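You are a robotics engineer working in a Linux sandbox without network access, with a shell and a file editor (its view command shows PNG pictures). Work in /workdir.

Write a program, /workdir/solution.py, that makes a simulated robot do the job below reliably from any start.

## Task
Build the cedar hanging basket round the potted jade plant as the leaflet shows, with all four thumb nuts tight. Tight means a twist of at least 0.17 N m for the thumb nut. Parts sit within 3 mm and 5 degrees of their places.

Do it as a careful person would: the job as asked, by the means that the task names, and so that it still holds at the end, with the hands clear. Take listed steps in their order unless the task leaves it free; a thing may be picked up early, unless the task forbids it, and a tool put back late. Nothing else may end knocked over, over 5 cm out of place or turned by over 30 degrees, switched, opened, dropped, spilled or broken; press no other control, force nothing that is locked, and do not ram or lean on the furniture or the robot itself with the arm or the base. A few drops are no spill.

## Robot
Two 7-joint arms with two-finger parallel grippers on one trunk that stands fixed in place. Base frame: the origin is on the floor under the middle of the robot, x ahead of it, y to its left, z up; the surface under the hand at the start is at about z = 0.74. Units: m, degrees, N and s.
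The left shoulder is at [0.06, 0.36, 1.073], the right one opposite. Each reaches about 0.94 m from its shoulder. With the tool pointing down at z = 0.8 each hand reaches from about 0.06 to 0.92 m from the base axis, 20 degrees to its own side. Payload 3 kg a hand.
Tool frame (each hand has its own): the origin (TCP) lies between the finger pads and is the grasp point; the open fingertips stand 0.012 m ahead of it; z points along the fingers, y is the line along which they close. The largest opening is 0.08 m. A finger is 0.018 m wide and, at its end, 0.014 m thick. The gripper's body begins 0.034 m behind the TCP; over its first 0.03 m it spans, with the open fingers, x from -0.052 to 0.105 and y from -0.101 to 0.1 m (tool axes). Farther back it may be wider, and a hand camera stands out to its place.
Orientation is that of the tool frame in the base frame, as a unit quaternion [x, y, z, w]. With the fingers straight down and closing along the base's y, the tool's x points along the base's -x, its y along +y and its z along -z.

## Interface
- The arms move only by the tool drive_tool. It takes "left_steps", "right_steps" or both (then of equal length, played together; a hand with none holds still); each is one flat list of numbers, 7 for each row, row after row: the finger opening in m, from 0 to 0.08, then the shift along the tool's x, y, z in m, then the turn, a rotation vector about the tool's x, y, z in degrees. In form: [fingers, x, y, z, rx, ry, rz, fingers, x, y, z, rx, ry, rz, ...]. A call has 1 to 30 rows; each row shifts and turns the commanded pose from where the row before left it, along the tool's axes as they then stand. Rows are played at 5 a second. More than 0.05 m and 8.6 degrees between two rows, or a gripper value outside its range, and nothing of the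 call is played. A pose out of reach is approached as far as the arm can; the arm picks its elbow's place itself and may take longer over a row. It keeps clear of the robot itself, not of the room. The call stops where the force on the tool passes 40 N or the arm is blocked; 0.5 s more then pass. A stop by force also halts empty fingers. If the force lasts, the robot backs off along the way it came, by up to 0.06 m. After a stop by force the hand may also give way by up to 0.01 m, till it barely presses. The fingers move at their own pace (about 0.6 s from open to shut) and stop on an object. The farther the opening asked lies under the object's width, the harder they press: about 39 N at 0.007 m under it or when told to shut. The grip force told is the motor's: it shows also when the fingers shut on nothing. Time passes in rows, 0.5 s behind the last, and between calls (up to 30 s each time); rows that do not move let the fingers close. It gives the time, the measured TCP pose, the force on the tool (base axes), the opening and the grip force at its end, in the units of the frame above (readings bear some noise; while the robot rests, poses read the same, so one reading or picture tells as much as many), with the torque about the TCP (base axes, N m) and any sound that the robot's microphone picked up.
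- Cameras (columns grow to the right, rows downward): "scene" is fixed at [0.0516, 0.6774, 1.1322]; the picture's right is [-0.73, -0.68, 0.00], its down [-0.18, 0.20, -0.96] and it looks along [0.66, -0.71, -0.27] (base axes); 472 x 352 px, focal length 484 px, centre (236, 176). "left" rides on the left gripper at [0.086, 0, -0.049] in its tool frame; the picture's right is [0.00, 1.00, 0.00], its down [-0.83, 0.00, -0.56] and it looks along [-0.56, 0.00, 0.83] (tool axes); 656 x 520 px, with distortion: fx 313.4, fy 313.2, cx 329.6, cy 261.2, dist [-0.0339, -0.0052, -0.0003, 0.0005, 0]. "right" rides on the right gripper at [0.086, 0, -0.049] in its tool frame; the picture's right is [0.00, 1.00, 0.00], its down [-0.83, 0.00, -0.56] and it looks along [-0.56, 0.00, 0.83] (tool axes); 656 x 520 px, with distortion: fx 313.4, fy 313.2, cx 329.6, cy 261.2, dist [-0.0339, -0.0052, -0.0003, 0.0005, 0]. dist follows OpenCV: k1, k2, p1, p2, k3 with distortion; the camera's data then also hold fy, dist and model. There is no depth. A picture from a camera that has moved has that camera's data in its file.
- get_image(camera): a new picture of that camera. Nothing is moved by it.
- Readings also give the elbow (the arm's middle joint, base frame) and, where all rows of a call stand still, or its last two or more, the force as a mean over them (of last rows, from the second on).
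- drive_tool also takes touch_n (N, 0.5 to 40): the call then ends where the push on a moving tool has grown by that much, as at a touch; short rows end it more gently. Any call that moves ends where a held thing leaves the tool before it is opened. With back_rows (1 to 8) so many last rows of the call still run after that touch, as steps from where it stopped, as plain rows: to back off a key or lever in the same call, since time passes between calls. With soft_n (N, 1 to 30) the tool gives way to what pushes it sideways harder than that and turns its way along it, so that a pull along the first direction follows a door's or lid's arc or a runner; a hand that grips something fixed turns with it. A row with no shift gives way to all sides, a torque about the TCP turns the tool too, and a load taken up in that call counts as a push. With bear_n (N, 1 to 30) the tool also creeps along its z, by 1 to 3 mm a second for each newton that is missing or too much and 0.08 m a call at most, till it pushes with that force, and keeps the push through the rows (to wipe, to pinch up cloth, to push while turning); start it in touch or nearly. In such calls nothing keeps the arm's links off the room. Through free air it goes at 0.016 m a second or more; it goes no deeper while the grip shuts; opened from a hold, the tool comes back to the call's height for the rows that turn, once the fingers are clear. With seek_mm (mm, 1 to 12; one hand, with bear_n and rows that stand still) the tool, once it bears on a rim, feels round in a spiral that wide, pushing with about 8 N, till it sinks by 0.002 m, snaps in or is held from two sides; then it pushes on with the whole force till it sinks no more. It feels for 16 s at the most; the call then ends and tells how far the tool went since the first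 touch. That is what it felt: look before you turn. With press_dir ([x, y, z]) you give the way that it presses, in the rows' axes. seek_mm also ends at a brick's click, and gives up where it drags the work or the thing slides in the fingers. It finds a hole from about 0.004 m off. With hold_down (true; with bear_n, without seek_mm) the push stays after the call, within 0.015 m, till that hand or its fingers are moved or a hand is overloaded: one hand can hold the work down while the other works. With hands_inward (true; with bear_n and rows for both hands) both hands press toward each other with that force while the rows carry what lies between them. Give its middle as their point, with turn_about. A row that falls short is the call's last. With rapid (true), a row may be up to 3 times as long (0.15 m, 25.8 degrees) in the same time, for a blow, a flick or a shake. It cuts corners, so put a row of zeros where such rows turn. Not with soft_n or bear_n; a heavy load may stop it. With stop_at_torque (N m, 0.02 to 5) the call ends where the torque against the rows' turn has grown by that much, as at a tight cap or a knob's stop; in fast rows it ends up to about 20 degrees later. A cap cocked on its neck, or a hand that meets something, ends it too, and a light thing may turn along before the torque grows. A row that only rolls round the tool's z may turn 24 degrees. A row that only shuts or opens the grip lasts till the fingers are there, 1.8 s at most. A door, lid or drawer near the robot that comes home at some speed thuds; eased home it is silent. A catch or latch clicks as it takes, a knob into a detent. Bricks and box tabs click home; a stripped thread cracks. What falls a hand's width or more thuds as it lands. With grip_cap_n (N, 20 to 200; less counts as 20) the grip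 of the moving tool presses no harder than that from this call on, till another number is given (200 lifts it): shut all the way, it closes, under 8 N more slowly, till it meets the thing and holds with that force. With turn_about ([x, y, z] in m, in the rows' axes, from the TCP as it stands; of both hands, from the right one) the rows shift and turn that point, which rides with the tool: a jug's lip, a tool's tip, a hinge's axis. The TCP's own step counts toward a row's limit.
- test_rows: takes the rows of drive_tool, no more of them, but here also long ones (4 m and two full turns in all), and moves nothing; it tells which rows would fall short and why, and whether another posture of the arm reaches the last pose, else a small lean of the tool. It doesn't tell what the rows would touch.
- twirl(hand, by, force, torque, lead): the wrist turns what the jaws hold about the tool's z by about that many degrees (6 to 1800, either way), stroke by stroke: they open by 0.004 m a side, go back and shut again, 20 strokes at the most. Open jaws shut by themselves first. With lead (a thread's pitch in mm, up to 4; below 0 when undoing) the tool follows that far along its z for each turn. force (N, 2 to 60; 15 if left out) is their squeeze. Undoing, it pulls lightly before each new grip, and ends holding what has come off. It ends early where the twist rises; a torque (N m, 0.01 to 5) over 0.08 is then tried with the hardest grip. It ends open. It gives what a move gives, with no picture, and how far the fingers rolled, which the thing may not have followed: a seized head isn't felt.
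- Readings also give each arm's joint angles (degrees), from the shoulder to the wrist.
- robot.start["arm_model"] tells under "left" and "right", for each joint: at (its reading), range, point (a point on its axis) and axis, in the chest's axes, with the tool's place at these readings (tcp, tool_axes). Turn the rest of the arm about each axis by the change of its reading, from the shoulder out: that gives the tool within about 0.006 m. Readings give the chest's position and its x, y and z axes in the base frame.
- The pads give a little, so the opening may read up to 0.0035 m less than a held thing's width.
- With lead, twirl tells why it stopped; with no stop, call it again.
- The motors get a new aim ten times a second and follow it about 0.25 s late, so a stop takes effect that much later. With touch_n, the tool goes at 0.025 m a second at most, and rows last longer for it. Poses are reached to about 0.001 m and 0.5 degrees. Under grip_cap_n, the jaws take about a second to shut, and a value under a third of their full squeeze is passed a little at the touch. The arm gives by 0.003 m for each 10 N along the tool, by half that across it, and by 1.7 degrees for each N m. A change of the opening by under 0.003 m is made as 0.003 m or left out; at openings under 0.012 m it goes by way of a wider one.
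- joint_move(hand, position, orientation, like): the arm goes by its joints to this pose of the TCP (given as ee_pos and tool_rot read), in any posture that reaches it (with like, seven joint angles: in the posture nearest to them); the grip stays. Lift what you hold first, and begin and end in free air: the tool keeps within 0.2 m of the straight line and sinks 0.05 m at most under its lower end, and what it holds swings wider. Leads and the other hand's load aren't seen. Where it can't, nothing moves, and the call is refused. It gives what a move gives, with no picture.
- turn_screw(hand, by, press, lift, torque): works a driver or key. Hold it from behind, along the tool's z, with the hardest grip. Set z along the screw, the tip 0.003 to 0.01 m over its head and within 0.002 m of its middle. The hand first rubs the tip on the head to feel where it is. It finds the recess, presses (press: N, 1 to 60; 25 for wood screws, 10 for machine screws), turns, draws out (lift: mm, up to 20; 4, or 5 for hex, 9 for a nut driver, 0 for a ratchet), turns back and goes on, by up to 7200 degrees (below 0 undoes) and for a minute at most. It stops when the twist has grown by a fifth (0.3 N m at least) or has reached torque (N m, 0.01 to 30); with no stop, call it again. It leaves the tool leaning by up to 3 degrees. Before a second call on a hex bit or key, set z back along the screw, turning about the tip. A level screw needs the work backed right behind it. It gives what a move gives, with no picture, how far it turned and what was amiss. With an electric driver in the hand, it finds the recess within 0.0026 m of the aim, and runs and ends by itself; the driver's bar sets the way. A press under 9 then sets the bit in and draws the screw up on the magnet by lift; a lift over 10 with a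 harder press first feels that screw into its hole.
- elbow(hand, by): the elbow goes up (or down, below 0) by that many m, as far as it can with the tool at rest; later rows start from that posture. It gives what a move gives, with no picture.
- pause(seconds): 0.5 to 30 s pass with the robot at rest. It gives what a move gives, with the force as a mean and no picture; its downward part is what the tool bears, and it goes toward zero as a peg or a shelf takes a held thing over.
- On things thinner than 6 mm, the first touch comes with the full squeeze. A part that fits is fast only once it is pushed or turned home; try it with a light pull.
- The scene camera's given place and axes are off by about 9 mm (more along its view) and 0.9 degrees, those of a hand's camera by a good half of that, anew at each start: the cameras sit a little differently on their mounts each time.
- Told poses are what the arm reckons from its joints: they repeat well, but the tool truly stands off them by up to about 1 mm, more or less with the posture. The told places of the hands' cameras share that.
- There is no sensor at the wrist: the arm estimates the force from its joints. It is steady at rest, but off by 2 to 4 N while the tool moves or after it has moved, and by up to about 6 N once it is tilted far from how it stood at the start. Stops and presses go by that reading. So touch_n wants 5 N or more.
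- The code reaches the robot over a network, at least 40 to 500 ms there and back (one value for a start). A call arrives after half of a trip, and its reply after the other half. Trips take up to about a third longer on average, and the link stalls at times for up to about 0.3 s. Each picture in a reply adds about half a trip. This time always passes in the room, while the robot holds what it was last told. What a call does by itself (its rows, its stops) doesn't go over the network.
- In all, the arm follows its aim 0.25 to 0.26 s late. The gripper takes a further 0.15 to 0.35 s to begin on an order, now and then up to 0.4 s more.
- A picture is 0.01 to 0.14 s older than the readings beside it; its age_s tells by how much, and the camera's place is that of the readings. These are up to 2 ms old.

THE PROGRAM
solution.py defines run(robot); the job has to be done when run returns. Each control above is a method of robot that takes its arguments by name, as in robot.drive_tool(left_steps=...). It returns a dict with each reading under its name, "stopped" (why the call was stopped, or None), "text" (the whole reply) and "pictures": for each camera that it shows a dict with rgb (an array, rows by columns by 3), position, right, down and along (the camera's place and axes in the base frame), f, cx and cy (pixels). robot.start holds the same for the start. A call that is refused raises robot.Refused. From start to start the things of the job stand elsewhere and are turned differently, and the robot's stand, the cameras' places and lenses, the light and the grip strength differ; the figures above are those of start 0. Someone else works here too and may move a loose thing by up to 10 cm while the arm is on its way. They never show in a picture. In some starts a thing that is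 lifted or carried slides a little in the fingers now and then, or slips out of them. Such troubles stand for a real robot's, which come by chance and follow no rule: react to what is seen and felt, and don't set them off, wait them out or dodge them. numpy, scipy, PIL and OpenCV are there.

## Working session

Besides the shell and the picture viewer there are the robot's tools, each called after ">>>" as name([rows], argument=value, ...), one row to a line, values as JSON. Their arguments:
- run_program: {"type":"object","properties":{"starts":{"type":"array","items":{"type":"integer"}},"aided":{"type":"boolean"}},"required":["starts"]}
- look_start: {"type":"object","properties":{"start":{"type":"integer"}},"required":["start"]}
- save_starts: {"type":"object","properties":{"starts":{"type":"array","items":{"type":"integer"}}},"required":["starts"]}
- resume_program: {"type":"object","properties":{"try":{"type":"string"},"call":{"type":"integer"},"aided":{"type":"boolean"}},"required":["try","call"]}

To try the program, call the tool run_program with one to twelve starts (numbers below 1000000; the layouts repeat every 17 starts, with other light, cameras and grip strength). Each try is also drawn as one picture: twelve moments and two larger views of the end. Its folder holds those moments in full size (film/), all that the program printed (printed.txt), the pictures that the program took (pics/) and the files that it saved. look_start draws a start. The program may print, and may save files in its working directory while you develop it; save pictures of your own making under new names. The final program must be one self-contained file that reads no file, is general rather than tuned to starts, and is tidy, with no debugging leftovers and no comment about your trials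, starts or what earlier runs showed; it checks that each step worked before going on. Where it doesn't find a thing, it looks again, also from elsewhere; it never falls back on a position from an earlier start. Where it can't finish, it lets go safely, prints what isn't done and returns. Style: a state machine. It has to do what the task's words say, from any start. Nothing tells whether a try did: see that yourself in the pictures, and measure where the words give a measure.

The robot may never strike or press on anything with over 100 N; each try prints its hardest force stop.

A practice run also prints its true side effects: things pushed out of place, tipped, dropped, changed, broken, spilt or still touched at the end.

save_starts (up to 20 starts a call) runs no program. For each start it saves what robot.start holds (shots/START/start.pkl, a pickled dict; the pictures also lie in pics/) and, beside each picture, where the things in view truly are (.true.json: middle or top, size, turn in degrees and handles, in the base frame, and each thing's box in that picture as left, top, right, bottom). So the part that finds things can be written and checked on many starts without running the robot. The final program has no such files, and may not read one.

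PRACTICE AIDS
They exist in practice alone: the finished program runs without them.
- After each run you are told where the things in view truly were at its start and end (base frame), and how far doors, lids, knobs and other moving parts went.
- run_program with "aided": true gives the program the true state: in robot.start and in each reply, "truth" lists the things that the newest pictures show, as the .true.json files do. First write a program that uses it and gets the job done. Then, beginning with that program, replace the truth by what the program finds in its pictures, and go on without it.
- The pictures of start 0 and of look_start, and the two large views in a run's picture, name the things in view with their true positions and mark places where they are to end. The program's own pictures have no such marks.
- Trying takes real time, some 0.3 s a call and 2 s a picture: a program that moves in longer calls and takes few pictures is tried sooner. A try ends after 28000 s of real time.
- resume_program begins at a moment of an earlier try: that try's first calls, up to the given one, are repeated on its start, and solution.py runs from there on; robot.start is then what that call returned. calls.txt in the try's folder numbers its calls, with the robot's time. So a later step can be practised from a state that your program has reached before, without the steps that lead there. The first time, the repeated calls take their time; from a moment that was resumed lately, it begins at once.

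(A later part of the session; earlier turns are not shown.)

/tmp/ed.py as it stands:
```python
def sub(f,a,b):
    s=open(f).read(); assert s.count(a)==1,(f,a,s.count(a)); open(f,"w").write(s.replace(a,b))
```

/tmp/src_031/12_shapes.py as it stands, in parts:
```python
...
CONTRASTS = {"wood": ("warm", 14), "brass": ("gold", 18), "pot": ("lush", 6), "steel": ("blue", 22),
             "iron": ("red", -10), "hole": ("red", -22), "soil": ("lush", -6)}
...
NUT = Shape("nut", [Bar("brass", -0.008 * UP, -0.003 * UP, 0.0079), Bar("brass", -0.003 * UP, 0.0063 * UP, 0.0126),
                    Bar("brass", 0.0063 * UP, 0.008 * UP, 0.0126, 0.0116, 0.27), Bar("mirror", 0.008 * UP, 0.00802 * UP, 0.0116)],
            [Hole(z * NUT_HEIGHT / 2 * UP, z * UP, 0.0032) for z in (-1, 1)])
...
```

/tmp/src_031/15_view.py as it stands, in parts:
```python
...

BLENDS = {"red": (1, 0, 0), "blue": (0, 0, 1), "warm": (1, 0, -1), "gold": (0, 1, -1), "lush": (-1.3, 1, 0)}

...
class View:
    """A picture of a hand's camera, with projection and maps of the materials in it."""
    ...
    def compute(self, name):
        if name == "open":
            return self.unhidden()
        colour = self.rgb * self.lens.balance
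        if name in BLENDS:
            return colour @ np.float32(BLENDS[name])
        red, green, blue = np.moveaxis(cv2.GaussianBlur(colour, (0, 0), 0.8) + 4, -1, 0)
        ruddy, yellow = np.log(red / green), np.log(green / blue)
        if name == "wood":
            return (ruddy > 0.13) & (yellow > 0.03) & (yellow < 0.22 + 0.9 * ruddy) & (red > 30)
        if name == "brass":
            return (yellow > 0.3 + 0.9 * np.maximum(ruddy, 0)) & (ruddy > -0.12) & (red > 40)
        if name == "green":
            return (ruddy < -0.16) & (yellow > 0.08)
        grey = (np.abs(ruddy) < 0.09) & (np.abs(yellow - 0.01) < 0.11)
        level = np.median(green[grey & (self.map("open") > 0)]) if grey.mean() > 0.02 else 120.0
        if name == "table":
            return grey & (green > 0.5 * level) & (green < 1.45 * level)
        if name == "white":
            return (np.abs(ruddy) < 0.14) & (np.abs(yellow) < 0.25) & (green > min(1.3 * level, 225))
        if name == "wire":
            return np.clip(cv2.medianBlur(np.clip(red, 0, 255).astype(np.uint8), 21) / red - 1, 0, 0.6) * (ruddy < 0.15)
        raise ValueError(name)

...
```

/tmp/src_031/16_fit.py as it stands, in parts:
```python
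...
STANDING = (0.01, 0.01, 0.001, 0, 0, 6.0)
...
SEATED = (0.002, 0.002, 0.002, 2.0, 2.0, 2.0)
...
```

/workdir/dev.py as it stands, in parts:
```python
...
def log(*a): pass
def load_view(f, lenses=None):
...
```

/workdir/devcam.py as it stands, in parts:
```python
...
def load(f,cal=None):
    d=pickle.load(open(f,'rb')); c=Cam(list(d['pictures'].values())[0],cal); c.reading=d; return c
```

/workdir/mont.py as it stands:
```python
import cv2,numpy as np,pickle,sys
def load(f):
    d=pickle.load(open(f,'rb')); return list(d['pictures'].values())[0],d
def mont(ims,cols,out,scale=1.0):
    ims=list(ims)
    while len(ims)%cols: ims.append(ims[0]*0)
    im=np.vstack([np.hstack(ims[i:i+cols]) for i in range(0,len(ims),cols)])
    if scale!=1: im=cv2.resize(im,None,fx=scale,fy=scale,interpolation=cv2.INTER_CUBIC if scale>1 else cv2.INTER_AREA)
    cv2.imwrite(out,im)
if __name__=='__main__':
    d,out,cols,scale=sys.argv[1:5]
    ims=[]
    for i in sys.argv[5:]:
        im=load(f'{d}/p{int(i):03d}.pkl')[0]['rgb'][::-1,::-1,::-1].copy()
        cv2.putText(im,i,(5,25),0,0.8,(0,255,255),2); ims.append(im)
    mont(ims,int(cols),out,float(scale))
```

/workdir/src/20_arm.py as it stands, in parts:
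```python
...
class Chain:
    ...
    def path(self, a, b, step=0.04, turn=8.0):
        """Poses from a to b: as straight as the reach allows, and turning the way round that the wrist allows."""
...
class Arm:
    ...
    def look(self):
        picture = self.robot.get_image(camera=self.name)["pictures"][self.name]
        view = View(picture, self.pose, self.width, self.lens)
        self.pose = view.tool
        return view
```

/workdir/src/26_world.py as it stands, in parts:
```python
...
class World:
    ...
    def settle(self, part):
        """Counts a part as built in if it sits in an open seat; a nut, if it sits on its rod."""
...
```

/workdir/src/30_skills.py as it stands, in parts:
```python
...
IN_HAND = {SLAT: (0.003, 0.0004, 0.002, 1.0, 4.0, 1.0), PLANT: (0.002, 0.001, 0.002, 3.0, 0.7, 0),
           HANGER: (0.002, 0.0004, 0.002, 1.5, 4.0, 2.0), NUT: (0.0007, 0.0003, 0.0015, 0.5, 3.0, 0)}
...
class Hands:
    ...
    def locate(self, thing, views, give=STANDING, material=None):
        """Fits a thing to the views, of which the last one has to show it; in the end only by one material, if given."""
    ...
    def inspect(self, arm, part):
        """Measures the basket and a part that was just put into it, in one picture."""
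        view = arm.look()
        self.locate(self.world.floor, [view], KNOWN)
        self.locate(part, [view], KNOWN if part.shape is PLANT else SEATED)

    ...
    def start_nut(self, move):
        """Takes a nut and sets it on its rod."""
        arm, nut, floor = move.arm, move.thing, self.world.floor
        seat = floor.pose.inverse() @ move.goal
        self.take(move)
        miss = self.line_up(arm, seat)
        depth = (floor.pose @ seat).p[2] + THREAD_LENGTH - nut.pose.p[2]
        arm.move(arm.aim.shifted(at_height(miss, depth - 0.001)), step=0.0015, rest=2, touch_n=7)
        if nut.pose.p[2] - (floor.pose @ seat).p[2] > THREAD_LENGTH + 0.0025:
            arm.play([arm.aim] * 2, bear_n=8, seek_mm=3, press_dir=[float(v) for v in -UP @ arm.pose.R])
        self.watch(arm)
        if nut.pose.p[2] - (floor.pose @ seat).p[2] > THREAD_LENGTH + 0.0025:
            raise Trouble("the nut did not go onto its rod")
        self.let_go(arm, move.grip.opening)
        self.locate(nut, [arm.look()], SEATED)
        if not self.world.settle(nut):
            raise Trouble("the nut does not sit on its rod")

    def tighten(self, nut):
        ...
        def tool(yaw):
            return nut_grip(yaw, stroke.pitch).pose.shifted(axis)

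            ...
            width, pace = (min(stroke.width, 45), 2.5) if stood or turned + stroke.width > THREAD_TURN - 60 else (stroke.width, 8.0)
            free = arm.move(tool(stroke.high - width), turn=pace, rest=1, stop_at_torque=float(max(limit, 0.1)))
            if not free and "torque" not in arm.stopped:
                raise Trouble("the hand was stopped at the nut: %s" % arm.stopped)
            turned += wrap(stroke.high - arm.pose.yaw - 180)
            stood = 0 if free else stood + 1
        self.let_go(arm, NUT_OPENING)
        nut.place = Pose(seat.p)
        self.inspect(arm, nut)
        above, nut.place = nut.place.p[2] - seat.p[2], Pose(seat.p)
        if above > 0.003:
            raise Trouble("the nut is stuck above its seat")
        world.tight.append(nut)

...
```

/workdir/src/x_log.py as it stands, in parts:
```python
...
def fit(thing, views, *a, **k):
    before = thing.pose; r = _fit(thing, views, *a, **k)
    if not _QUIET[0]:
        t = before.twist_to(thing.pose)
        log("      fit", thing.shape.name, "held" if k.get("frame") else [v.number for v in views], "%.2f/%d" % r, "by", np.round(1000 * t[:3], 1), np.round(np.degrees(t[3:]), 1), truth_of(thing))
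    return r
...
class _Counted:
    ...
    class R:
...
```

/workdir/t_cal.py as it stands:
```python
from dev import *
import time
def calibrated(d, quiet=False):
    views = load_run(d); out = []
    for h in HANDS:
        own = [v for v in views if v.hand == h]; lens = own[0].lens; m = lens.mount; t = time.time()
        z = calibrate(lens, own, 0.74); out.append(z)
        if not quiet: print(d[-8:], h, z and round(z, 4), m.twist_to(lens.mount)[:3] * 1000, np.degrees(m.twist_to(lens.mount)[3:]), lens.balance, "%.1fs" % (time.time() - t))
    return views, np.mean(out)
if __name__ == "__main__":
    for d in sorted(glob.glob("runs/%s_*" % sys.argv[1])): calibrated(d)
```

View /workdir/v/m.png

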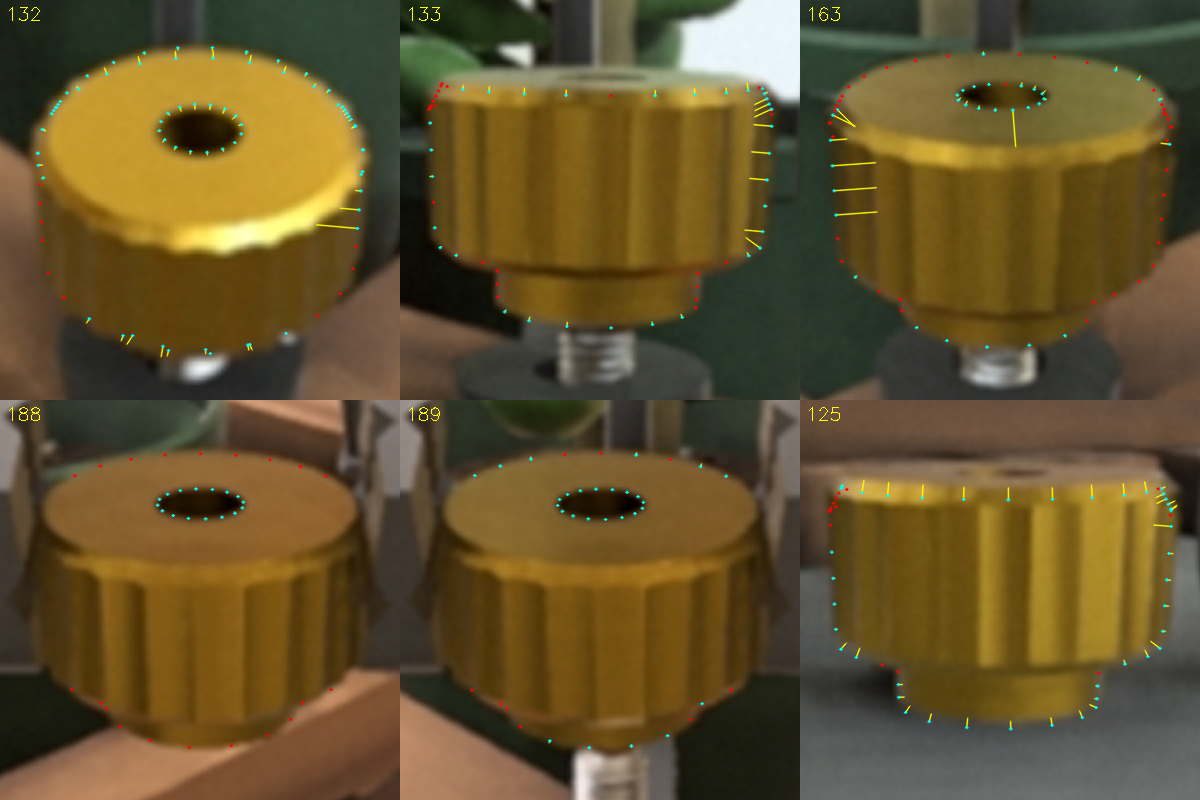

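```bash
cd /workdir && grep -n -B1 -A6 "^CONTRASTS" src/12_shapes.py; cat t_held.py | head -40; ls runs | tail -30; ls runs/029_start8 | head; du -sh runs
```

```text
15-# For each material: the map in which it stands out, and by how much at least (grey levels; below 0 if darker).
16:CONTRASTS = {"wood": ("warm", 14), "brass": ("gold", 18), "pot": ("lush", 6), "steel": ("blue", 22),
17-             "iron": ("red", -10), "hole": ("red", -22), "soil": ("lush", -6)}
18-
19-
20-def box_surface(low, high, spacing=0.005):
21-    lines = [np.linspace(a, b, max(2, int(np.ceil((b - a) / spacing)) + 1)) for a, b in zip(low, high)]
22-    points = np.stack(np.meshgrid(*lines, indexing="ij"), -1).reshape(-1, 3)
# in-hand fits of nuts against truth
from dev import *
for d in sorted(glob.glob("runs/%s*"%sys.argv[1])):
    nums=[]; last=None
    for l in open(d+"/log.txt"):
        w=l.split()
        if w[1]=="look": last=int(w[2])
        if "fit nut held" in l and last not in nums: nums.append(last)
    out=[]
    for v in load_run(d,nums,False):
        t=v.load[0]; T=min([x for x in v.truth if x["name"]=="thumb nut"],key=lambda x:np.linalg.norm(t.middle-x["centre"]))
        s,c=fit(t,[v],[x for x in v.world if x is not t],IN_HAND[NUT],(0.008,0.004,0.002,0.0015),frame=v.tool)
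        e=1000*(t.middle-T["centre"])@v.tool.R
        out.append("%d:p%.0f %.2f/%d(%.1f,%.1f,%.1f)"%(v.number,180-v.tool.tilt,s,c,*e))
    print(d[-7:]," ".join(out))
018_start37
019_start37
020_start37
021_start37
022_start37
023_start37
024_start37
025_start37
026_start0
026_start10
026_start11
026_start9
027_start9
028_start10
029_start0
029_start10
029_start11
029_start15
029_start8
029_start9
030_start1
030_start2
030_start3
030_start4
031_start1003
031_start1004
031_start1015
031_start1016
031_start1017
031_start1019
calls.txt
film
film.png
log.txt
pics
printed.txt
s0040.pkl
s0055.pkl
s0071.pkl
s0087.pkl
4.7G	runs
```

```bash
cd /workdir && cat > t_brass.py <<'EOF'
from dev import *
import dev, time
if not os.path.exists("v/nutviews.pkl"):
    L=[]
    for d in sorted(glob.glob("runs/029*")+glob.glob("runs/03[01]*")):
        last=None; seen=set()
        for l in open(d+"/log.txt"):
            w=l.split()
            if len(w)>2 and w[1]=="look": last=int(w[2])
            if "fit nut " in l and last not in seen: seen.add(last); L.append((d+"/v%03d.pkl"%last,"held" in l))
    pickle.dump(L,open("v/nutviews.pkl","wb"))
L=pickle.load(open("v/nutviews.pkl","rb"))
_c=View.compute
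def compute(self,name):
    if name=="yellow":
        c=self.rgb*self.lens.balance+K[0]
        return 100*np.log(c[...,1]/c[...,2])
    if name=="sat":
        c=self.rgb*self.lens.balance
        return 100*(c[...,1]-c[...,2])/(c[...,1]+K[0])
    return _c(self,name)
View.compute=compute
K=[8]
VAR=eval(sys.argv[1]); R={v:[] for v in VAR}
for f,held in L[::int(sys.argv[2])]:
    v=load_view(f); t=v.load[0] if held and v.load else min([x for x in v.world if x.shape is NUT],key=lambda x:np.linalg.norm(x.middle-v.tool.p))
    if np.linalg.norm(t.middle-v.tool.p)>0.09 or not t.upright: continue
    if held: v.held=[]
    p0=t.pose; T=v.truth and [x for x in v.truth if x["name"]=="thumb nut"]; T=T and min(T,key=lambda x:np.linalg.norm(t.middle-x["centre"]))
    if T and np.linalg.norm(t.middle-T["centre"])>0.006: continue
    for var in VAR:
        CONTRASTS["brass"]=var[:2]; K[0]=var[2]; v.maps.pop(var[0],None); t.pose=p0
        s,c=fit(t,[v],[x for x in v.world if x is not t],*((IN_HAND[NUT],(0.008,0.004,0.002,0.0015)) if held else (STANDING,(0.008,0.004,0.002))),frame=v.tool if held else None)
        e=1000*(t.middle-T["centre"])@v.tool.R if T else np.full(3,np.nan)
        R[var].append((held,s,*e,np.linalg.norm(p0.p-v.tool.p)<0.03))
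for var in VAR:
    A=np.array(R[var],float); print(var)
    for name,m in (("held",A[:,0]==1),("close",(A[:,0]==0)&(A[:,5]==1)),("hover",(A[:,0]==0)&(A[:,5]==0))):
        print("   %-6s n=%d share min/1/5/50: %s  err mean %s sd %s max %s"%(name,m.sum(),np.percentile(A[m,1],[0,1,5,50]).round(2),np.nanmean(A[m,2:5],0).round(2),np.nanstd(A[m,2:5],0).round(2),np.nanmax(np.abs(A[m,2:5]),0).round(1)))
EOF
time python3 t_brass.py '[("gold",18,0),("gold",10,0),("sat",14,30),("sat",10,60),("yellow",25,20)]' 1
```

```text
('gold', 18, 0)
   held   n=279 share min/1/5/50: [0.   0.45 0.59 0.82]  err mean [-0.05  0.13  0.06] sd [0.67 0.48 0.71] max [1.9 1.2 4.3]
   close  n=123 share min/1/5/50: [0.37 0.38 0.46 0.77]  err mean [-0.49  0.25  0.39] sd [0.93 0.58 0.76] max [3.6 2.  3.8]
   hover  n=239 share min/1/5/50: [0.56 0.6  0.7  0.95]  err mean [-0.2   0.17  0.32] sd [0.5  0.49 0.6 ] max [1.9 1.7 1.7]
('gold', 10, 0)
   held   n=279 share min/1/5/50: [0.   0.73 0.86 0.97]  err mean [-0.08  0.14  0.08] sd [0.67 0.47 0.7 ] max [1.8 1.2 4. ]
   close  n=123 share min/1/5/50: [0.7  0.75 0.82 0.97]  err mean [-0.52  0.24  0.42] sd [1.03 0.51 0.8 ] max [5.3 1.3 4.1]
   hover  n=239 share min/1/5/50: [0.66 0.73 0.83 0.99]  err mean [-0.17  0.17  0.24] sd [0.5  0.49 0.65] max [1.7 1.7 1.7]
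('sat', 14, 30)
   held   n=279 share min/1/5/50: [0.   0.59 0.64 0.82]  err mean [-0.09  0.14  0.14] sd [0.73 0.47 0.64] max [2.1 1.2 1.5]
   close  n=123 share min/1/5/50: [0.39 0.44 0.47 0.75]  err mean [0.08 0.22 0.04] sd [0.58 0.5  0.57] max [1.7 1.4 1.5]
   hover  n=239 share min/1/5/50: [0.5  0.54 0.57 0.93]  err mean [ 0.62  0.14 -1.09] sd [0.56 0.5  0.92] max [2.  1.7 3.6]
('sat', 10, 60)
   held   n=279 share min/1/5/50: [0.   0.66 0.7  0.9 ]  err mean [-0.09  0.14  0.12] sd [0.72 0.47 0.63] max [2.  1.2 1.5]
   close  n=123 share min/1/5/50: [0.46 0.48 0.59 0.84]  err mean [0.   0.22 0.08] sd [0.58 0.5  0.58] max [1.6 1.4 1.6]
   hover  n=239 share min/1/5/50: [0.56 0.57 0.64 0.96]  err mean [ 0.49  0.16 -0.91] sd [0.53 0.5  0.82] max [2.  1.7 3.1]
('yellow', 25, 20)
   held   n=279 share min/1/5/50: [0.   0.54 0.61 0.76]  err mean [-0.34  0.14  0.22] sd [0.72 0.47 0.63] max [2.3 1.2 1.6]
   close  n=123 share min/1/5/50: [0.34 0.35 0.45 0.63]  err mean [-0.76  0.21  0.56] sd [0.62 0.5  0.6 ] max [2.4 1.4 2. ]
   hover  n=239 share min/1/5/50: [0.39 0.42 0.47 0.89]  err mean [-0.17  0.15  0.17] sd [0.59 0.5  1.03] max [2.  1.6 2.9]
real	1m10.856s
user	1m8.203s
sys	0m2.130s
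```

```bash
cd /workdir && python3 t_brass.py '[("gold",13,0),("sat",6,150),("sat",4,250)]' 1; cat t_rec.py | head -40; sed -n 1,262p src/18_find.py
```

```text
('gold', 13, 0)
   held   n=279 share min/1/5/50: [0.   0.69 0.79 0.94]  err mean [-0.07  0.13  0.08] sd [0.67 0.48 0.71] max [1.9 1.2 4.2]
   close  n=123 share min/1/5/50: [0.7  0.71 0.74 0.93]  err mean [-0.68  0.25  0.52] sd [1.29 0.55 0.96] max [5.2 1.6 4.3]
   hover  n=239 share min/1/5/50: [0.63 0.66 0.77 0.98]  err mean [-0.18  0.17  0.27] sd [0.5  0.49 0.62] max [1.7 1.7 1.7]
('sat', 6, 150)
   held   n=279 share min/1/5/50: [0.   0.69 0.74 0.91]  err mean [-0.09  0.13  0.11] sd [0.7  0.48 0.63] max [2.  1.2 1.5]
   close  n=123 share min/1/5/50: [0.46 0.49 0.62 0.89]  err mean [-0.08  0.22  0.12] sd [0.62 0.5  0.58] max [1.7 1.4 1.6]
   hover  n=239 share min/1/5/50: [0.59 0.61 0.7  0.97]  err mean [ 0.27  0.17 -0.54] sd [0.51 0.49 0.73] max [1.8 1.7 2.4]
('sat', 4, 250)
   held   n=279 share min/1/5/50: [0.   0.69 0.75 0.92]  err mean [-0.08  0.13  0.11] sd [0.69 0.47 0.62] max [2.  1.2 1.5]
   close  n=123 share min/1/5/50: [0.56 0.62 0.71 0.91]  err mean [-0.14  0.22  0.16] sd [0.64 0.5  0.57] max [2.1 1.4 1.7]
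   hover  n=239 share min/1/5/50: [0.62 0.63 0.7  0.99]  err mean [ 0.14  0.17 -0.32] sd [0.5  0.49 0.67] max [1.5 1.7 2.2]
# recognise() on the close views of earlier runs: does it ever change its mind wrongly?
from dev import *
import time
for d in sorted(sum([glob.glob("runs/%s*"%a) for a in sys.argv[1:]],[])):
    L=open(d+"/log.txt").read(); n=0; out=[]; t0=time.time(); sh=defaultdict(list) if 0 else {}
    for m in re.finditer(r"look (\d+) \w+\n *[\d.]+ +fit (nut|slat|plant|hanger) \[\d+\] ([\d.]+)/(\d+)",L):
        v=load_view(d+"/v%03d.pkl"%int(m[1])); 
        c=[t for t in v.world if t.shape.name==m[2] and t.loose and t not in v.load]
        if not c: continue
        t=min(c,key=lambda t:np.linalg.norm((t.pose.p-v.tool.p)[:2]))
        if np.linalg.norm((t.pose.p-v.tool.p)[:2])>0.1 or t.cloud[:,2].min()>0.745 or v.tool.p[2]-t.cloud[:,2].max()<0.03: continue
        p=t.pose; ok=Finder([v],0.74).recognise(t,v.world,0.45); n+=1; g=p.gap(t.pose)
        if not ok or g[0]>0.005 or g[1]>3 or t.pose.tilt>0.5: out.append("v%s %s %s %.0fmm %.0fdeg tilt%.0f (%s/%s)"%(m[1],m[2],ok,g[0]*1000,g[1],t.pose.tilt,m[3],m[4]))
    print(d,n,"%.0fs"%(time.time()-t0),out)


# ---------------------------------------------------------------- finding things in a set of views

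CELL = 0.0025
NEAREST = 0.35                        # nothing is put down nearer to the robot than this
LEAFLET_LEAN = 0.45                   # the leaflet leans back by at least this much for each metre of height
GRID = np.stack(np.meshgrid(np.arange(0.24, 1.06, CELL), np.arange(-0.72, 0.56, CELL), indexing="ij"), -1)


def stencil(shape, axes, heights=(-1, 1), growth=0.0):
    """A grid mask of what a turned shape fills between two heights, round its origin."""
    half = int((np.abs(shape.cloud[:, :2]).max() * 1.5 + growth) / CELL) + 2
    mask = np.zeros((2 * half + 1,) * 2, np.uint8)
    for part in shape.solids:
        points = part.surface() @ axes.T
        points = points[(points[:, 2] >= heights[0]) & (points[:, 2] <= heights[1])]
        if len(points):
            cv2.fillConvexPoly(mask, cv2.convexHull(np.rint(points[:, 1::-1] / CELL + half).astype(np.int32)), 1)
    return grown(mask, growth)


def grown(mask, by):
    size = 2 * int(round(abs(by) / CELL)) + 1
    operation = cv2.dilate if by > 0 else cv2.erode
    return operation(mask.astype(np.uint8), cv2.getStructuringElement(cv2.MORPH_ELLIPSE, (size, size))) > 0


def footprint(things, growth):
    mask = np.zeros(GRID.shape[:2], np.uint8)
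    for thing in things:
        cells = np.rint((thing.cloud[:, :2] - GRID[0, 0]) / CELL).astype(np.int32)
        cv2.fillConvexPoly(mask, cv2.convexHull(cells[:, ::-1].copy()), 1)
    return grown(mask, growth)


def is_new(part, scene):
    """Whether a part is not just one of its kind, or a rail, over again."""
    own = footprint([part], 0)
    scene = scene + [Thing(SLAT, thing.pose @ rail) for thing in scene if thing.shape is FLOOR for rail in RAILS]
    like = [other for other in scene if other.shape is part.shape and abs(other.pose.p[2] - part.pose.p[2]) < 0.015]
    return all((own & footprint([other], 0)).sum() < 0.4 * own.sum() for other in like)


def is_free(shape, pose, scene):
    """Whether a pose keeps a part off the place that the basket takes up."""
    return all(np.abs((thing.pose.inverse() @ pose)(shape.cloud)[:, :2]).max(1).min() > 0.085 for thing in scene if thing.shape is FLOOR)


def lacking(shape, things):
    return KIT[shape] - sum(thing.shape is shape for thing in things)


def leaf_yaw(offsets, weights):
    """The plant's yaw, from how green it is at some offsets from its trunk: the leaves spread along its y axis."""
    return np.degrees(np.angle((weights * (offsets[..., 0] + 1j * offsets[..., 1]) ** 2).sum())) / 2 - 90


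Trial = namedtuple("Trial", "share pose")


class Finder:
    """Lays the views over each other on level planes, and finds the things where they agree."""

    def __init__(self, views, level):
        self.views, self.level = views, level

    def counts(self, height, *names):
        """For each cell of a plane, how many views show each of these materials there."""
        points = np.dstack([GRID[::2, ::2], np.full(GRID[::2, ::2].shape[:2], self.level + height)])
        fine = np.indices(GRID.shape[:2], np.float32)[::-1] / 2
        sums = np.zeros((len(names),) + GRID.shape[:2], np.float32)
        for view in self.views:
            near = np.linalg.norm(points - view.camera.p, axis=2, keepdims=True) < 0.62
            coarse = np.dstack([view.project(points), near]).astype(np.float32)
            pixels = cv2.remap(coarse, *fine, cv2.INTER_LINEAR, borderMode=cv2.BORDER_REPLICATE)
            shown = view.sample("open", pixels) * pixels[..., 2]
            sums += [shown * view.sample(name, pixels) for name in names]
        return sums

    def evidence(self, height, name):
        """Near one where views see the material and none sees the table."""
        hits, misses = self.counts(height, name, "table")
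        return hits / (hits + 3 * misses + 0.7)

    def candidates(self, layers, shape, yaws, least, apart, count):
        """Level poses at which the shape's slices, each given as (map, heights), fit best."""
        best, best_yaw = np.full(GRID.shape[:2], -1.0, np.float32), np.zeros(GRID.shape[:2])
        for yaw in yaws:
            score = 0
            for values, heights in layers:
                inside = stencil(shape, spin("z", yaw), heights)
                border = grown(inside, 0.0075) & ~grown(inside, 0.0025)
                kernel = inside / inside.sum() - 0.6 * border / border.sum()
                score = score + cv2.filter2D(values, -1, kernel.astype(np.float32)) / len(layers)
            best_yaw[score > best] = yaw
            best = np.maximum(best, score)
        poses = []
        while len(poses) < count and best.max() > least:
            cell = np.unravel_index(best.argmax(), best.shape)
            poses.append(flat_pose(*GRID[cell], self.level - shape.low[2], best_yaw[cell]))
            best[np.linalg.norm(GRID - GRID[cell], axis=2) < apart] = -1
        return poses

    def tried(self, thing, pose, scene, give=ON_TABLE):
        """How well a thing fits from this pose on, and the pose that it comes to."""
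        before, thing.pose = thing.pose, pose
        share, count = fit(thing, best_views(thing, self.views), scene, give, (0.008, 0.004, 0.002), riders=thing.slats(scene))
        fitted, thing.pose = thing.pose, before
        return Trial(share if count > 12 else 0.0, fitted)

    def place(self, thing, poses, scene, least):
        """Gives a thing the best pose that fits from these on. False if none does."""
        best = max([self.tried(thing, pose, scene) for pose in poses] + [Trial(0.0, None)], key=lambda trial: trial.share)
        if best.share > least:
            thing.pose = best.pose
        return best.share > least

    def recognise(self, part, scene, least=0.5):
        """Fits a loose part where it is thought to be; if it fits poorly there, in the other ways that it might lie."""
        best = self.tried(part, part.pose, scene, ON_TABLE if abs(part.cloud[:, 2].min() - self.level) < 0.003 else ANYHOW)
        if best.share < 0.88:
            ways = ways_to_lie(part.shape, part.pose, self.level)
            others = [self.tried(part, pose, scene) for pose in ways if is_free(part.shape, pose, scene)]
            best = max([best] + others, key=lambda trial: trial.share + 0.08 * (trial is best) + 0.04 * (trial.pose.tilt < 1))
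        if best.share < 0.75 and part.shape is not NUT:
            leaning = self.tried(part, best.pose, scene, ANYHOW)
            best = leaning if leaning.share > best.share + 0.15 else best
        if best.share > least:
            part.pose = best.pose
        return best.share > least

    def floor(self, floor, scene):
        """Finds the floor, with the slats that are on it, anywhere on the table."""
        slats = [Block("wood", slat.place.p, np.abs(slat.place.R) @ (SLAT.high - SLAT.low)) for slat in floor.slats(scene)]
        top = max([RAIL_TOP] + [slat.middle[2] + SLAT_SIDE / 2 for slat in slats])
        layers = [(self.evidence(top - 0.002, "wood"), (top - 0.012, top + 0.001)),
                  (self.evidence(top - 0.024, "wood"), (top - 0.032, top - 0.012))]
        poses = self.candidates(layers, Shape("stack", FLOOR.solids + slats), np.arange(0, 180, 4.0), 0.1, 0.04, 3)
        yaw = floor.pose.yaw
        poses = [flat_pose(*pose.p, yaw + wrap(pose.yaw + turn - yaw, 180)) for pose in poses for turn in (0, 90)]
        return self.place(floor, poses, scene, 0.5)

    def plants(self, scene):
        layers = [(self.evidence(z, "green"), (z - 0.012, z + 0.012)) for z in (0.025, 0.055)]
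        plant = Thing(PLANT, Pose(UP))
        if self.place(plant, self.candidates(layers, PLANT, [0.0], 0.15, 0.04, 4), scene, 0.5):
            offsets = GRID - plant.pose.p[:2]
            weight = sum(self.evidence(z, "green") ** 4 for z in (0.115, 0.13, 0.145))
            weight *= np.linalg.norm(offsets, axis=2) < 0.06
            plant.pose = Pose(plant.pose.p, spin("z", leaf_yaw(offsets, weight)))
            yield plant

    def hangers(self, scene):
        layers = []
        for z in (0.002, 0.025, 0.05):
            hits, seen = self.counts(z, "wire", "open")
            layers.append((hits / (seen + 1.5), (z - 0.006, z + 0.006)))
        hanger = Thing(HANGER, Pose(UP))
        if self.place(hanger, self.candidates(layers, HANGER, np.arange(0, 90, 2.0), 0.01, 0.02, 5), scene, 0.45):
            turned = [hanger.pose @ flat_pose(0, 0, 0, yaw) for yaw in (0, 90)]
            loop = np.array([part.a for part in HANGER.solids if part.material == "loop"])
            hanger.pose = max(turned, key=lambda pose: sum(view.at("wire", pose(loop)).sum() for view in self.views))
            yield hanger

    def several(self, shape, evidence, yaws, scene):
        for pose in self.candidates([(evidence, (-1, 1))], shape, yaws, 0.2, 0.012, 6 * KIT[shape]):
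            part = Thing(shape, pose)
            if is_new(part, scene) and self.recognise(part, scene, 0.6) and is_new(part, scene):
                yield part

    def slats(self, scene):
        wood = self.evidence(SLAT_SIDE - 0.001, "wood") * ~footprint([t for t in scene if t.shape is FLOOR], 0.004)
        yield from self.several(SLAT, wood, np.arange(0, 180, 2.0), scene)

    def nuts(self, scene):
        yield from self.several(NUT, self.evidence(0.012, "brass"), [0.0], scene)

    def ridges(self, centre, scene, count=8):
        """Poses near a point at which the top of a slat, level or sloping, would best explain wood above all that is known."""
        step, reach, half = 2 * CELL, 40, 20
        corner = np.rint((centre[:2] - GRID[0, 0]) / step).astype(int) - reach - half
        origin = np.r_[GRID[0, 0] + corner * step, self.level + 0.02 - half * step]
        volume = np.zeros((2 * (reach + half),) * 2 + (2 * half + 24,), np.float32)
        for k in range(half, volume.shape[2] - 8):
            warm, seen = self.counts(origin[2] + k * step - self.level, "warm", "open")
            plane = np.pad(cv2.blur(warm / (seen + 0.5), (3, 3))[::2, ::2], len(volume))
            volume[..., k] = plane[corner[0] + len(volume):, corner[1] + len(volume):][:len(volume), :len(volume)]
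        known = np.zeros(volume.shape, bool)
        cells = np.rint((np.vstack([thing.cloud for thing in scene]) - origin) / step).astype(int)
        known[tuple(cells[np.all((cells >= 0) & (cells < volume.shape), 1)].T)] = True
        layers = [np.where(ndimage.binary_dilation(known), 0, volume), -0.4 * volume]
        found = []
        for yaw, slope in product(range(0, 180, 4), range(-48, 49, 6)):
            axes = spin("z", yaw) @ spin("y", slope)
            cells = [(layers[side != 0], half + np.rint(axes @ (along, side, 0) / step).astype(int))
                     for along in np.linspace(-0.092, 0.092, 11) for side in (-0.017, 0, 0.017)]
            score = sum(layer[i:i + 2 * reach, j:j + 2 * reach, k:k + 24] for layer, (i, j, k) in cells)
            top = origin + step * (half + np.array(np.unravel_index(score.argmax(), score.shape)))
            found.append(Trial(score.max(), Pose(top - SLAT_SIDE / 2 * axes[:, 2], axes)))
        poses = []
        for _, pose in sorted(found, key=lambda trial: -trial.share):
            if len(poses) < count and all(pose.gap(other)[0] > 0.015 or abs(pose.R[:, 0] @ other.R[:, 0]) < 0.975 for other in poses):
                poses.append(pose)
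        return poses

    def perches(self, lost, scene):
        """Poses in which a part that is not on the table may have come to rest."""
        if lost.shape is SLAT:
            return [pose @ rolled(roll) for pose in self.ridges(lost.pose.p, scene) for roll in range(-30, 121, 30)]
        if lost.shape is NUT:
            return [pose.raised(z) for z in (BOARD_TOP, SLAT_SIDE, RAIL_TOP, STACK_TOP - SLAT_SIDE, STACK_TOP, STACK_TOP + 0.009)
                    for pose in self.candidates([(self.evidence(z + 0.012, "brass"), (-1, 1))], NUT, [0.0], 0.3, 0.012, 5)]
        seat = scene[0].pose @ SEATS[lost.shape][0]
        poses = [Pose(at_height(place, seat.p[2]) + shift, seat.R) for place in (seat.p, lost.pose.p)
                 for shift in product((0, -0.012, 0.012), (0, -0.012, 0.012), (0.003, 0.013))]
        if lost.shape is HANGER:
            wood, seen = self.counts(STACK_TOP + KNOB.middle[2], "wood", "open")
            knobs = self.candidates([(wood / (seen + 1.5), (-1, 1))], KNOB, [0.0], 0.2, 0.03, 2)
            poses += [flat_pose(*knob.p[:2], seat.p[2], lost.pose.yaw + turn) for knob in knobs for turn in range(-40, 41, 10)]
        return poses

    def perched(self, lost, scene):
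        """A lost part that lies or leans on something, if the views show one."""
        trials = [Trial(0.0, pose) for pose in self.perches(lost, scene)]
        for keep in (6, 3, 1):
            trials = [self.tried(Thing(lost.shape, pose), pose, scene, ANYHOW) for _, pose in trials]
            trials = sorted((trial for trial in trials if is_new(Thing(lost.shape, trial.pose), scene)), key=lambda trial: -trial.share)[:keep]
        return [Thing(lost.shape, pose) for share, pose in trials if share > 0.55 and pose(lost.shape.cloud)[:, 2].min() > self.level - 0.004]

    def kit(self, known):
        """All parts that the views show. Those known from before are first looked for where they were."""
        floor = next((thing for thing in known if thing.shape is FLOOR), Thing(FLOOR, Pose(UP)))
        if not (known and self.place(floor, [floor.pose], known, 0.5) or self.floor(floor, known)):
            return []
        things = [floor] + [thing for thing in known if thing.base is floor]
        for part in known:
            if part.loose and self.recognise(part, known) and is_new(part, things):
                things.append(part)
        for shape, search in ((PLANT, self.plants), (HANGER, self.hangers), (SLAT, self.slats), (NUT, self.nuts)):
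            for part in islice(search(things), lacking(shape, things)):
                things.append(part)
        for part in known:
            if part not in things and lacking(part.shape, things):
                things += self.perched(part, things)
        return things

    def surroundings(self, things):
        """The cells of the table that are free for the job, and points on the walls of all that is not part of it."""
        table, white, seen = self.counts(0.0, "table", "white", "open")
        own = footprint(things, 0.008)
        leaflet = grown(grown(grown((white > 0.45 * seen + 0.2) & ~own, -0.0075), 0.0575), -0.05)
        other = grown(grown((table < 0.25 * seen + 0.3) & ~own & ~grown(leaflet, 0.03), -0.015), 0.015)
        for z in (0.1, 0.15, 0.2, 0.25):
            green, seen = self.counts(z, "green", "open")
            leaves = (green > 0.75 * seen) & (seen > 2.5) & ~footprint([t for t in things if t.shape is PLANT], 0.05)
            other |= grown(grown(leaves, -0.005), 0.005)
        points = []
        for mask, lean in ((leaflet, LEAFLET_LEAN), (other, 0.0)):
            wall = GRID[::3, ::3][(mask & ~grown(mask, -0.0075) & (GRID[..., 0] > NEAREST))[::3, ::3]]
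            points += [np.c_[wall + (lean * z, 0), np.full(len(wall), self.level + z)] for z in np.arange(0.005, 0.28, 0.01)]
        return ~leaflet & ~other & (GRID[..., 0] > NEAREST), np.vstack(points)
```

```bash
cd /workdir && python3 t_brass.py '[("sat",3.3,250),("sat",3,350)]' 1; cat t_find.py | head -50; python3 t_rec.py 029 030 031 2>&1 | cut -c1-400
```

```text
('sat', 3.3, 250)
   held   n=279 share min/1/5/50: [0.   0.73 0.82 0.96]  err mean [-0.09  0.13  0.11] sd [0.69 0.47 0.62] max [1.9 1.2 1.5]
   close  n=123 share min/1/5/50: [0.72 0.76 0.82 0.96]  err mean [-0.16  0.22  0.17] sd [0.65 0.5  0.58] max [2.2 1.4 1.6]
   hover  n=239 share min/1/5/50: [0.65 0.67 0.76 0.99]  err mean [ 0.15  0.17 -0.35] sd [0.49 0.49 0.68] max [1.5 1.7 2.2]
('sat', 3, 350)
   held   n=279 share min/1/5/50: [0.   0.69 0.78 0.92]  err mean [-0.08  0.13  0.11] sd [0.68 0.48 0.62] max [1.9 1.2 1.5]
   close  n=123 share min/1/5/50: [0.65 0.66 0.73 0.93]  err mean [-0.18  0.22  0.19] sd [0.65 0.49 0.57] max [2.3 1.4 1.7]
   hover  n=239 share min/1/5/50: [0.62 0.65 0.73 0.99]  err mean [ 0.07  0.17 -0.19] sd [0.5  0.49 0.65] max [1.5 1.7 2. ]
from t_cal import *
NAMES = {"basket floor": FLOOR, "cedar slat": SLAT, "potted jade plant": PLANT, "basket hanger": HANGER, "thumb nut": NUT}
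def truth_of(views):
    T = {}
    for v in views:
        t = v.truth["things"] if isinstance(v.truth, dict) else (v.truth or [])
        for x in t: T[(x["name"], tuple(x["centre"]))] = x
    return list(T.values())
def report(things, T):
    out = []
    for name, shape in NAMES.items():
        errs = []
        for x in [x for x in T if x["name"] == name]:
            own = [t for t in things if t.shape is shape]
            if not own: errs.append((999, 999)); continue
            t = min(own, key=lambda t: np.linalg.norm(t.pose.p[:2] - x["centre"][:2]))
            errs.append((1000 * np.linalg.norm(t.pose.p[:2] - x["centre"][:2]), 0 if shape is NUT else abs(wrap(t.pose.yaw - x["yaw"], 180))))
        out.append("%s %d/%d %.1f %.1f" % (shape.name, sum(t.shape is shape for t in things), len(errs), *np.max(errs + [(0, 0)], 0)))
    return " | ".join(out)
def draw(things, free, leaves):
    im = np.full(GRID.shape[:2] + (3,), 200, np.uint8); im[~free] = (60, 60, 60); c = np.rint((leaves[leaves[:, 2] < 0.75, :2] - GRID[0, 0]) / CELL).astype(int); c = c[(c < GRID.shape[:2]).all(1)]; im[c[:, 0], c[:, 1]] = (0, 0, 255)
    for t in things:
        c = np.rint((t.cloud[:, :2] - GRID[0, 0]) / CELL).astype(int); c = c[(c >= 0).all(1) & (c < GRID.shape[:2]).all(1)]
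        im[c[:, 0], c[:, 1]] = {"slat": (40, 80, 200), "floor": (0, 40, 120), "nut": (0, 200, 255), "plant": (0, 100, 0), "hanger": (0, 0, 0)}[t.shape.name]
    return im[::-1, ::-1].copy()
if __name__ == "__main__":
    ims = []
    for d in sorted(sum([glob.glob("runs/%s*" % a) for a in sys.argv[1:]], [])):
        views, level = calibrated(d, True); t0 = time.time()
        F = Finder(views, level); things = []; shares = []
        old = F.tried
        def tried(*a, **k):
            r = old(*a, **k); shares.append("%s%.2f" % (a[0].shape.name[0], r[0])); return r
        F.tried = tried
        things = F.kit([]); print([(t.shape.name,round(t.pose.tilt)) for t in things if t.pose.tilt>0.5],len(shares),end=" ")
        T = truth_of(views) or json.load(open("shots/0/pics/000_right.true.json"))["things"]
        print(d[-7:], "%.4f" % level, report(things, T), "%.0fs" % (time.time() - t0))
        if os.environ.get("V"): print("    ", " ".join(shares))
        free, leaves = F.surroundings(things)
        pickle.dump(dict(things=[(t.shape.name, t.pose.p, t.pose.R) for t in things], free=free, leaves=leaves, level=level), open(d + "/world.pkl", "wb"))
        im = draw(things, free, leaves); cv2.putText(im, d.split("start")[1], (5, 320), 0, 0.8, (0, 0, 255), 2); ims.append(im)
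    mont(ims, min(3, len(ims)), "v/m.png", 1.0 if len(ims) < 10 else 0.8)
runs/029_start0 32 2s ['v102 slat True 1mm 0deg tilt90 (1.00/62)', 'v106 slat True 1mm 0deg tilt90 (1.00/70)', 'v107 slat True 1mm 1deg tilt90 (0.86/43)', 'v166 slat True 1mm 0deg tilt90 (1.00/70)', 'v170 slat True 1mm 0deg tilt90 (0.97/39)', 'v171 slat True 2mm 1deg tilt90 (0.81/53)', 'v191 slat True 1mm 1deg tilt90 (0.85/52)']
runs/029_start10 8 0s []
runs/029_start11 21 1s []
runs/029_start15 28 2s ['v72 slat True 11mm 14deg tilt0 (0.00/61)', 'v85 slat False 0mm 0deg tilt0 (0.00/45)']
runs/029_start8 31 2s ['v111 slat True 28mm 21deg tilt0 (0.03/94)']
runs/029_start9 30 2s ['v143 slat True 6mm 10deg tilt0 (0.00/51)', 'v146 slat True 11mm 8deg tilt0 (0.68/66)']
runs/030_start1 25 1s []
runs/030_start2 18 1s ['v86 slat True 3mm 8deg tilt0 (0.50/46)']
runs/030_start3 16 1s ['v78 slat True 8mm 11deg tilt0 (0.09/34)', 'v88 slat False 0mm 0deg tilt0 (0.00/68)', 'v113 slat True 0mm 0deg tilt90 (0.98/64)', 'v117 slat True 2mm 4deg tilt90 (0.77/35)', 'v118 slat True 2mm 0deg tilt90 (0.24/34)']
runs/030_start4 16 1s ['v110 slat True 6mm 10deg tilt0 (0.15/59)']
runs/031_start1003 20 1s ['v75 slat True 12mm 15deg tilt0 (0.00/67)']
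runs/031_start1004 22 1s ['v79 slat True 12mm 15deg tilt0 (0.59/61)']
runs/031_start1015 20 1s []
runs/031_start1016 19 1s ['v72 slat False 0mm 0deg tilt0 (0.00/39)']
runs/031_start1017 21 1s ['v105 slat True 5mm 7deg tilt0 (0.33/54)']
runs/031_start1019 28 1s ['v19 plant False 0mm 0deg tilt0 (0.00/61)', 'v124 plant True 0mm 1deg tilt3 (0.93/60)', 'v181 plant True 1mm 4deg tilt3 (0.98/55)', 'v200 plant True 0mm 0deg tilt2 (1.00/59)']
```

```bash
cd /workdir && cat > /tmp/e1.py <<'EOF'
import sys; sys.path.insert(0,'/tmp')
from ed import sub
sub("src/15_view.py",'''"warm": (1, 0, -1), "gold": (0, 1, -1), ''','''"warm": (1, 0, -1), ''')
sub("src/15_view.py",'''        red, green, blue = np.moveaxis(''','''        if name == "gold":
            return (colour[..., 1] - colour[..., 2]) / (1 + colour[..., 1] / 300)
        red, green, blue = np.moveaxis(''')
sub("src/12_shapes.py",'''"brass": ("gold", 18)''','''"brass": ("gold", 9.5)''')
sub("src/30_skills.py",'''        self.locate(nut, [arm.look()], SEATED)
        if not self.world.settle(nut):''','''        self.inspect(arm, nut)
        if not self.world.settle(nut):''')
EOF
python3 /tmp/e1.py; (python3 t_rec.py 029 030 031 2>&1 | grep -o "^runs/[0-9a-z_]* [0-9]*\|'v[0-9]* nut[^']*'" | tr '\n' ' ') & python3 t_find.py 014 015 | cut -c1-220; wait
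```

```text
runs/029_start0 32 runs/029_start10 8 runs/029_start11 21 runs/029_start15 28 runs/029_start8 31 runs/029_start9 30 runs/030_start1 25 runs/030_start2 18 runs/030_start3 16 runs/030_start4 16 runs/031_start1003 20 runs/031_start1004 22 runs/031_start1015 20 runs/031_start1016 19 runs/031_start1017 21 runs/031_start1019 28 [] 51 start35 0.7395 floor 1/1 0.6 0.2 | slat 6/6 0.7 0.5 | plant 1/1 0.8 6.0 | hanger 1/1 1.2 0.0 | nut 4/4 1.0 0.0 8s
[] 51 start36 0.7406 floor 1/1 1.4 0.1 | slat 6/6 0.7 0.5 | plant 1/1 0.7 6.4 | hanger 1/1 1.6 0.4 | nut 4/4 1.6 0.0 8s
[] 111 start37 0.7399 floor 1/1 1.0 0.2 | slat 6/6 0.8 0.5 | plant 1/1 0.4 8.7 | hanger 1/1 0.7 0.5 | nut 4/4 1.1 0.0 9s
[] 25 start38 0.7399 floor 1/1 0.6 0.2 | slat 6/6 1.2 0.5 | plant 1/1 1.1 3.0 | hanger 1/1 1.0 0.1 | nut 4/4 1.0 0.0 6s
[] 103 start39 0.7391 floor 1/1 0.6 0.4 | slat 6/6 1.3 0.6 | plant 1/1 1.1 4.2 | hanger 1/1 0.1 0.1 | nut 4/4 0.6 0.0 10s
[] 25 start40 0.7403 floor 1/1 0.7 0.3 | slat 6/6 1.3 0.5 | plant 1/1 0.6 3.8 | hanger 1/1 0.3 0.0 | nut 4/4 0.7 0.0 6s
[] 137 start41 0.7403 floor 1/1 0.9 0.1 | slat 6/6 0.9 0.5 | plant 1/1 0.5 3.7 | hanger 1/1 1.6 0.5 | nut 4/4 1.6 0.0 11s
[] 51 start42 0.7403 floor 1/1 0.3 0.3 | slat 6/6 0.9 0.4 | plant 1/1 0.6 7.4 | hanger 1/1 0.3 0.1 | nut 4/4 1.1 0.0 7s
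[] 81 start49 0.7390 floor 1/1 0.6 0.0 | slat 6/6 0.7 0.3 | plant 1/1 0.6 0.6 | hanger 1/1 1.1 0.1 | nut 4/4 1.7 0.0 8s
[] 300 start37 0.7399 floor 1/1 1.1 0.2 | slat 6/6 0.8 0.6 | plant 0/6 999.0 999.0 | hanger 1/6 50.3 0.8 | nut 3/4 117.8 0.0 17s
```

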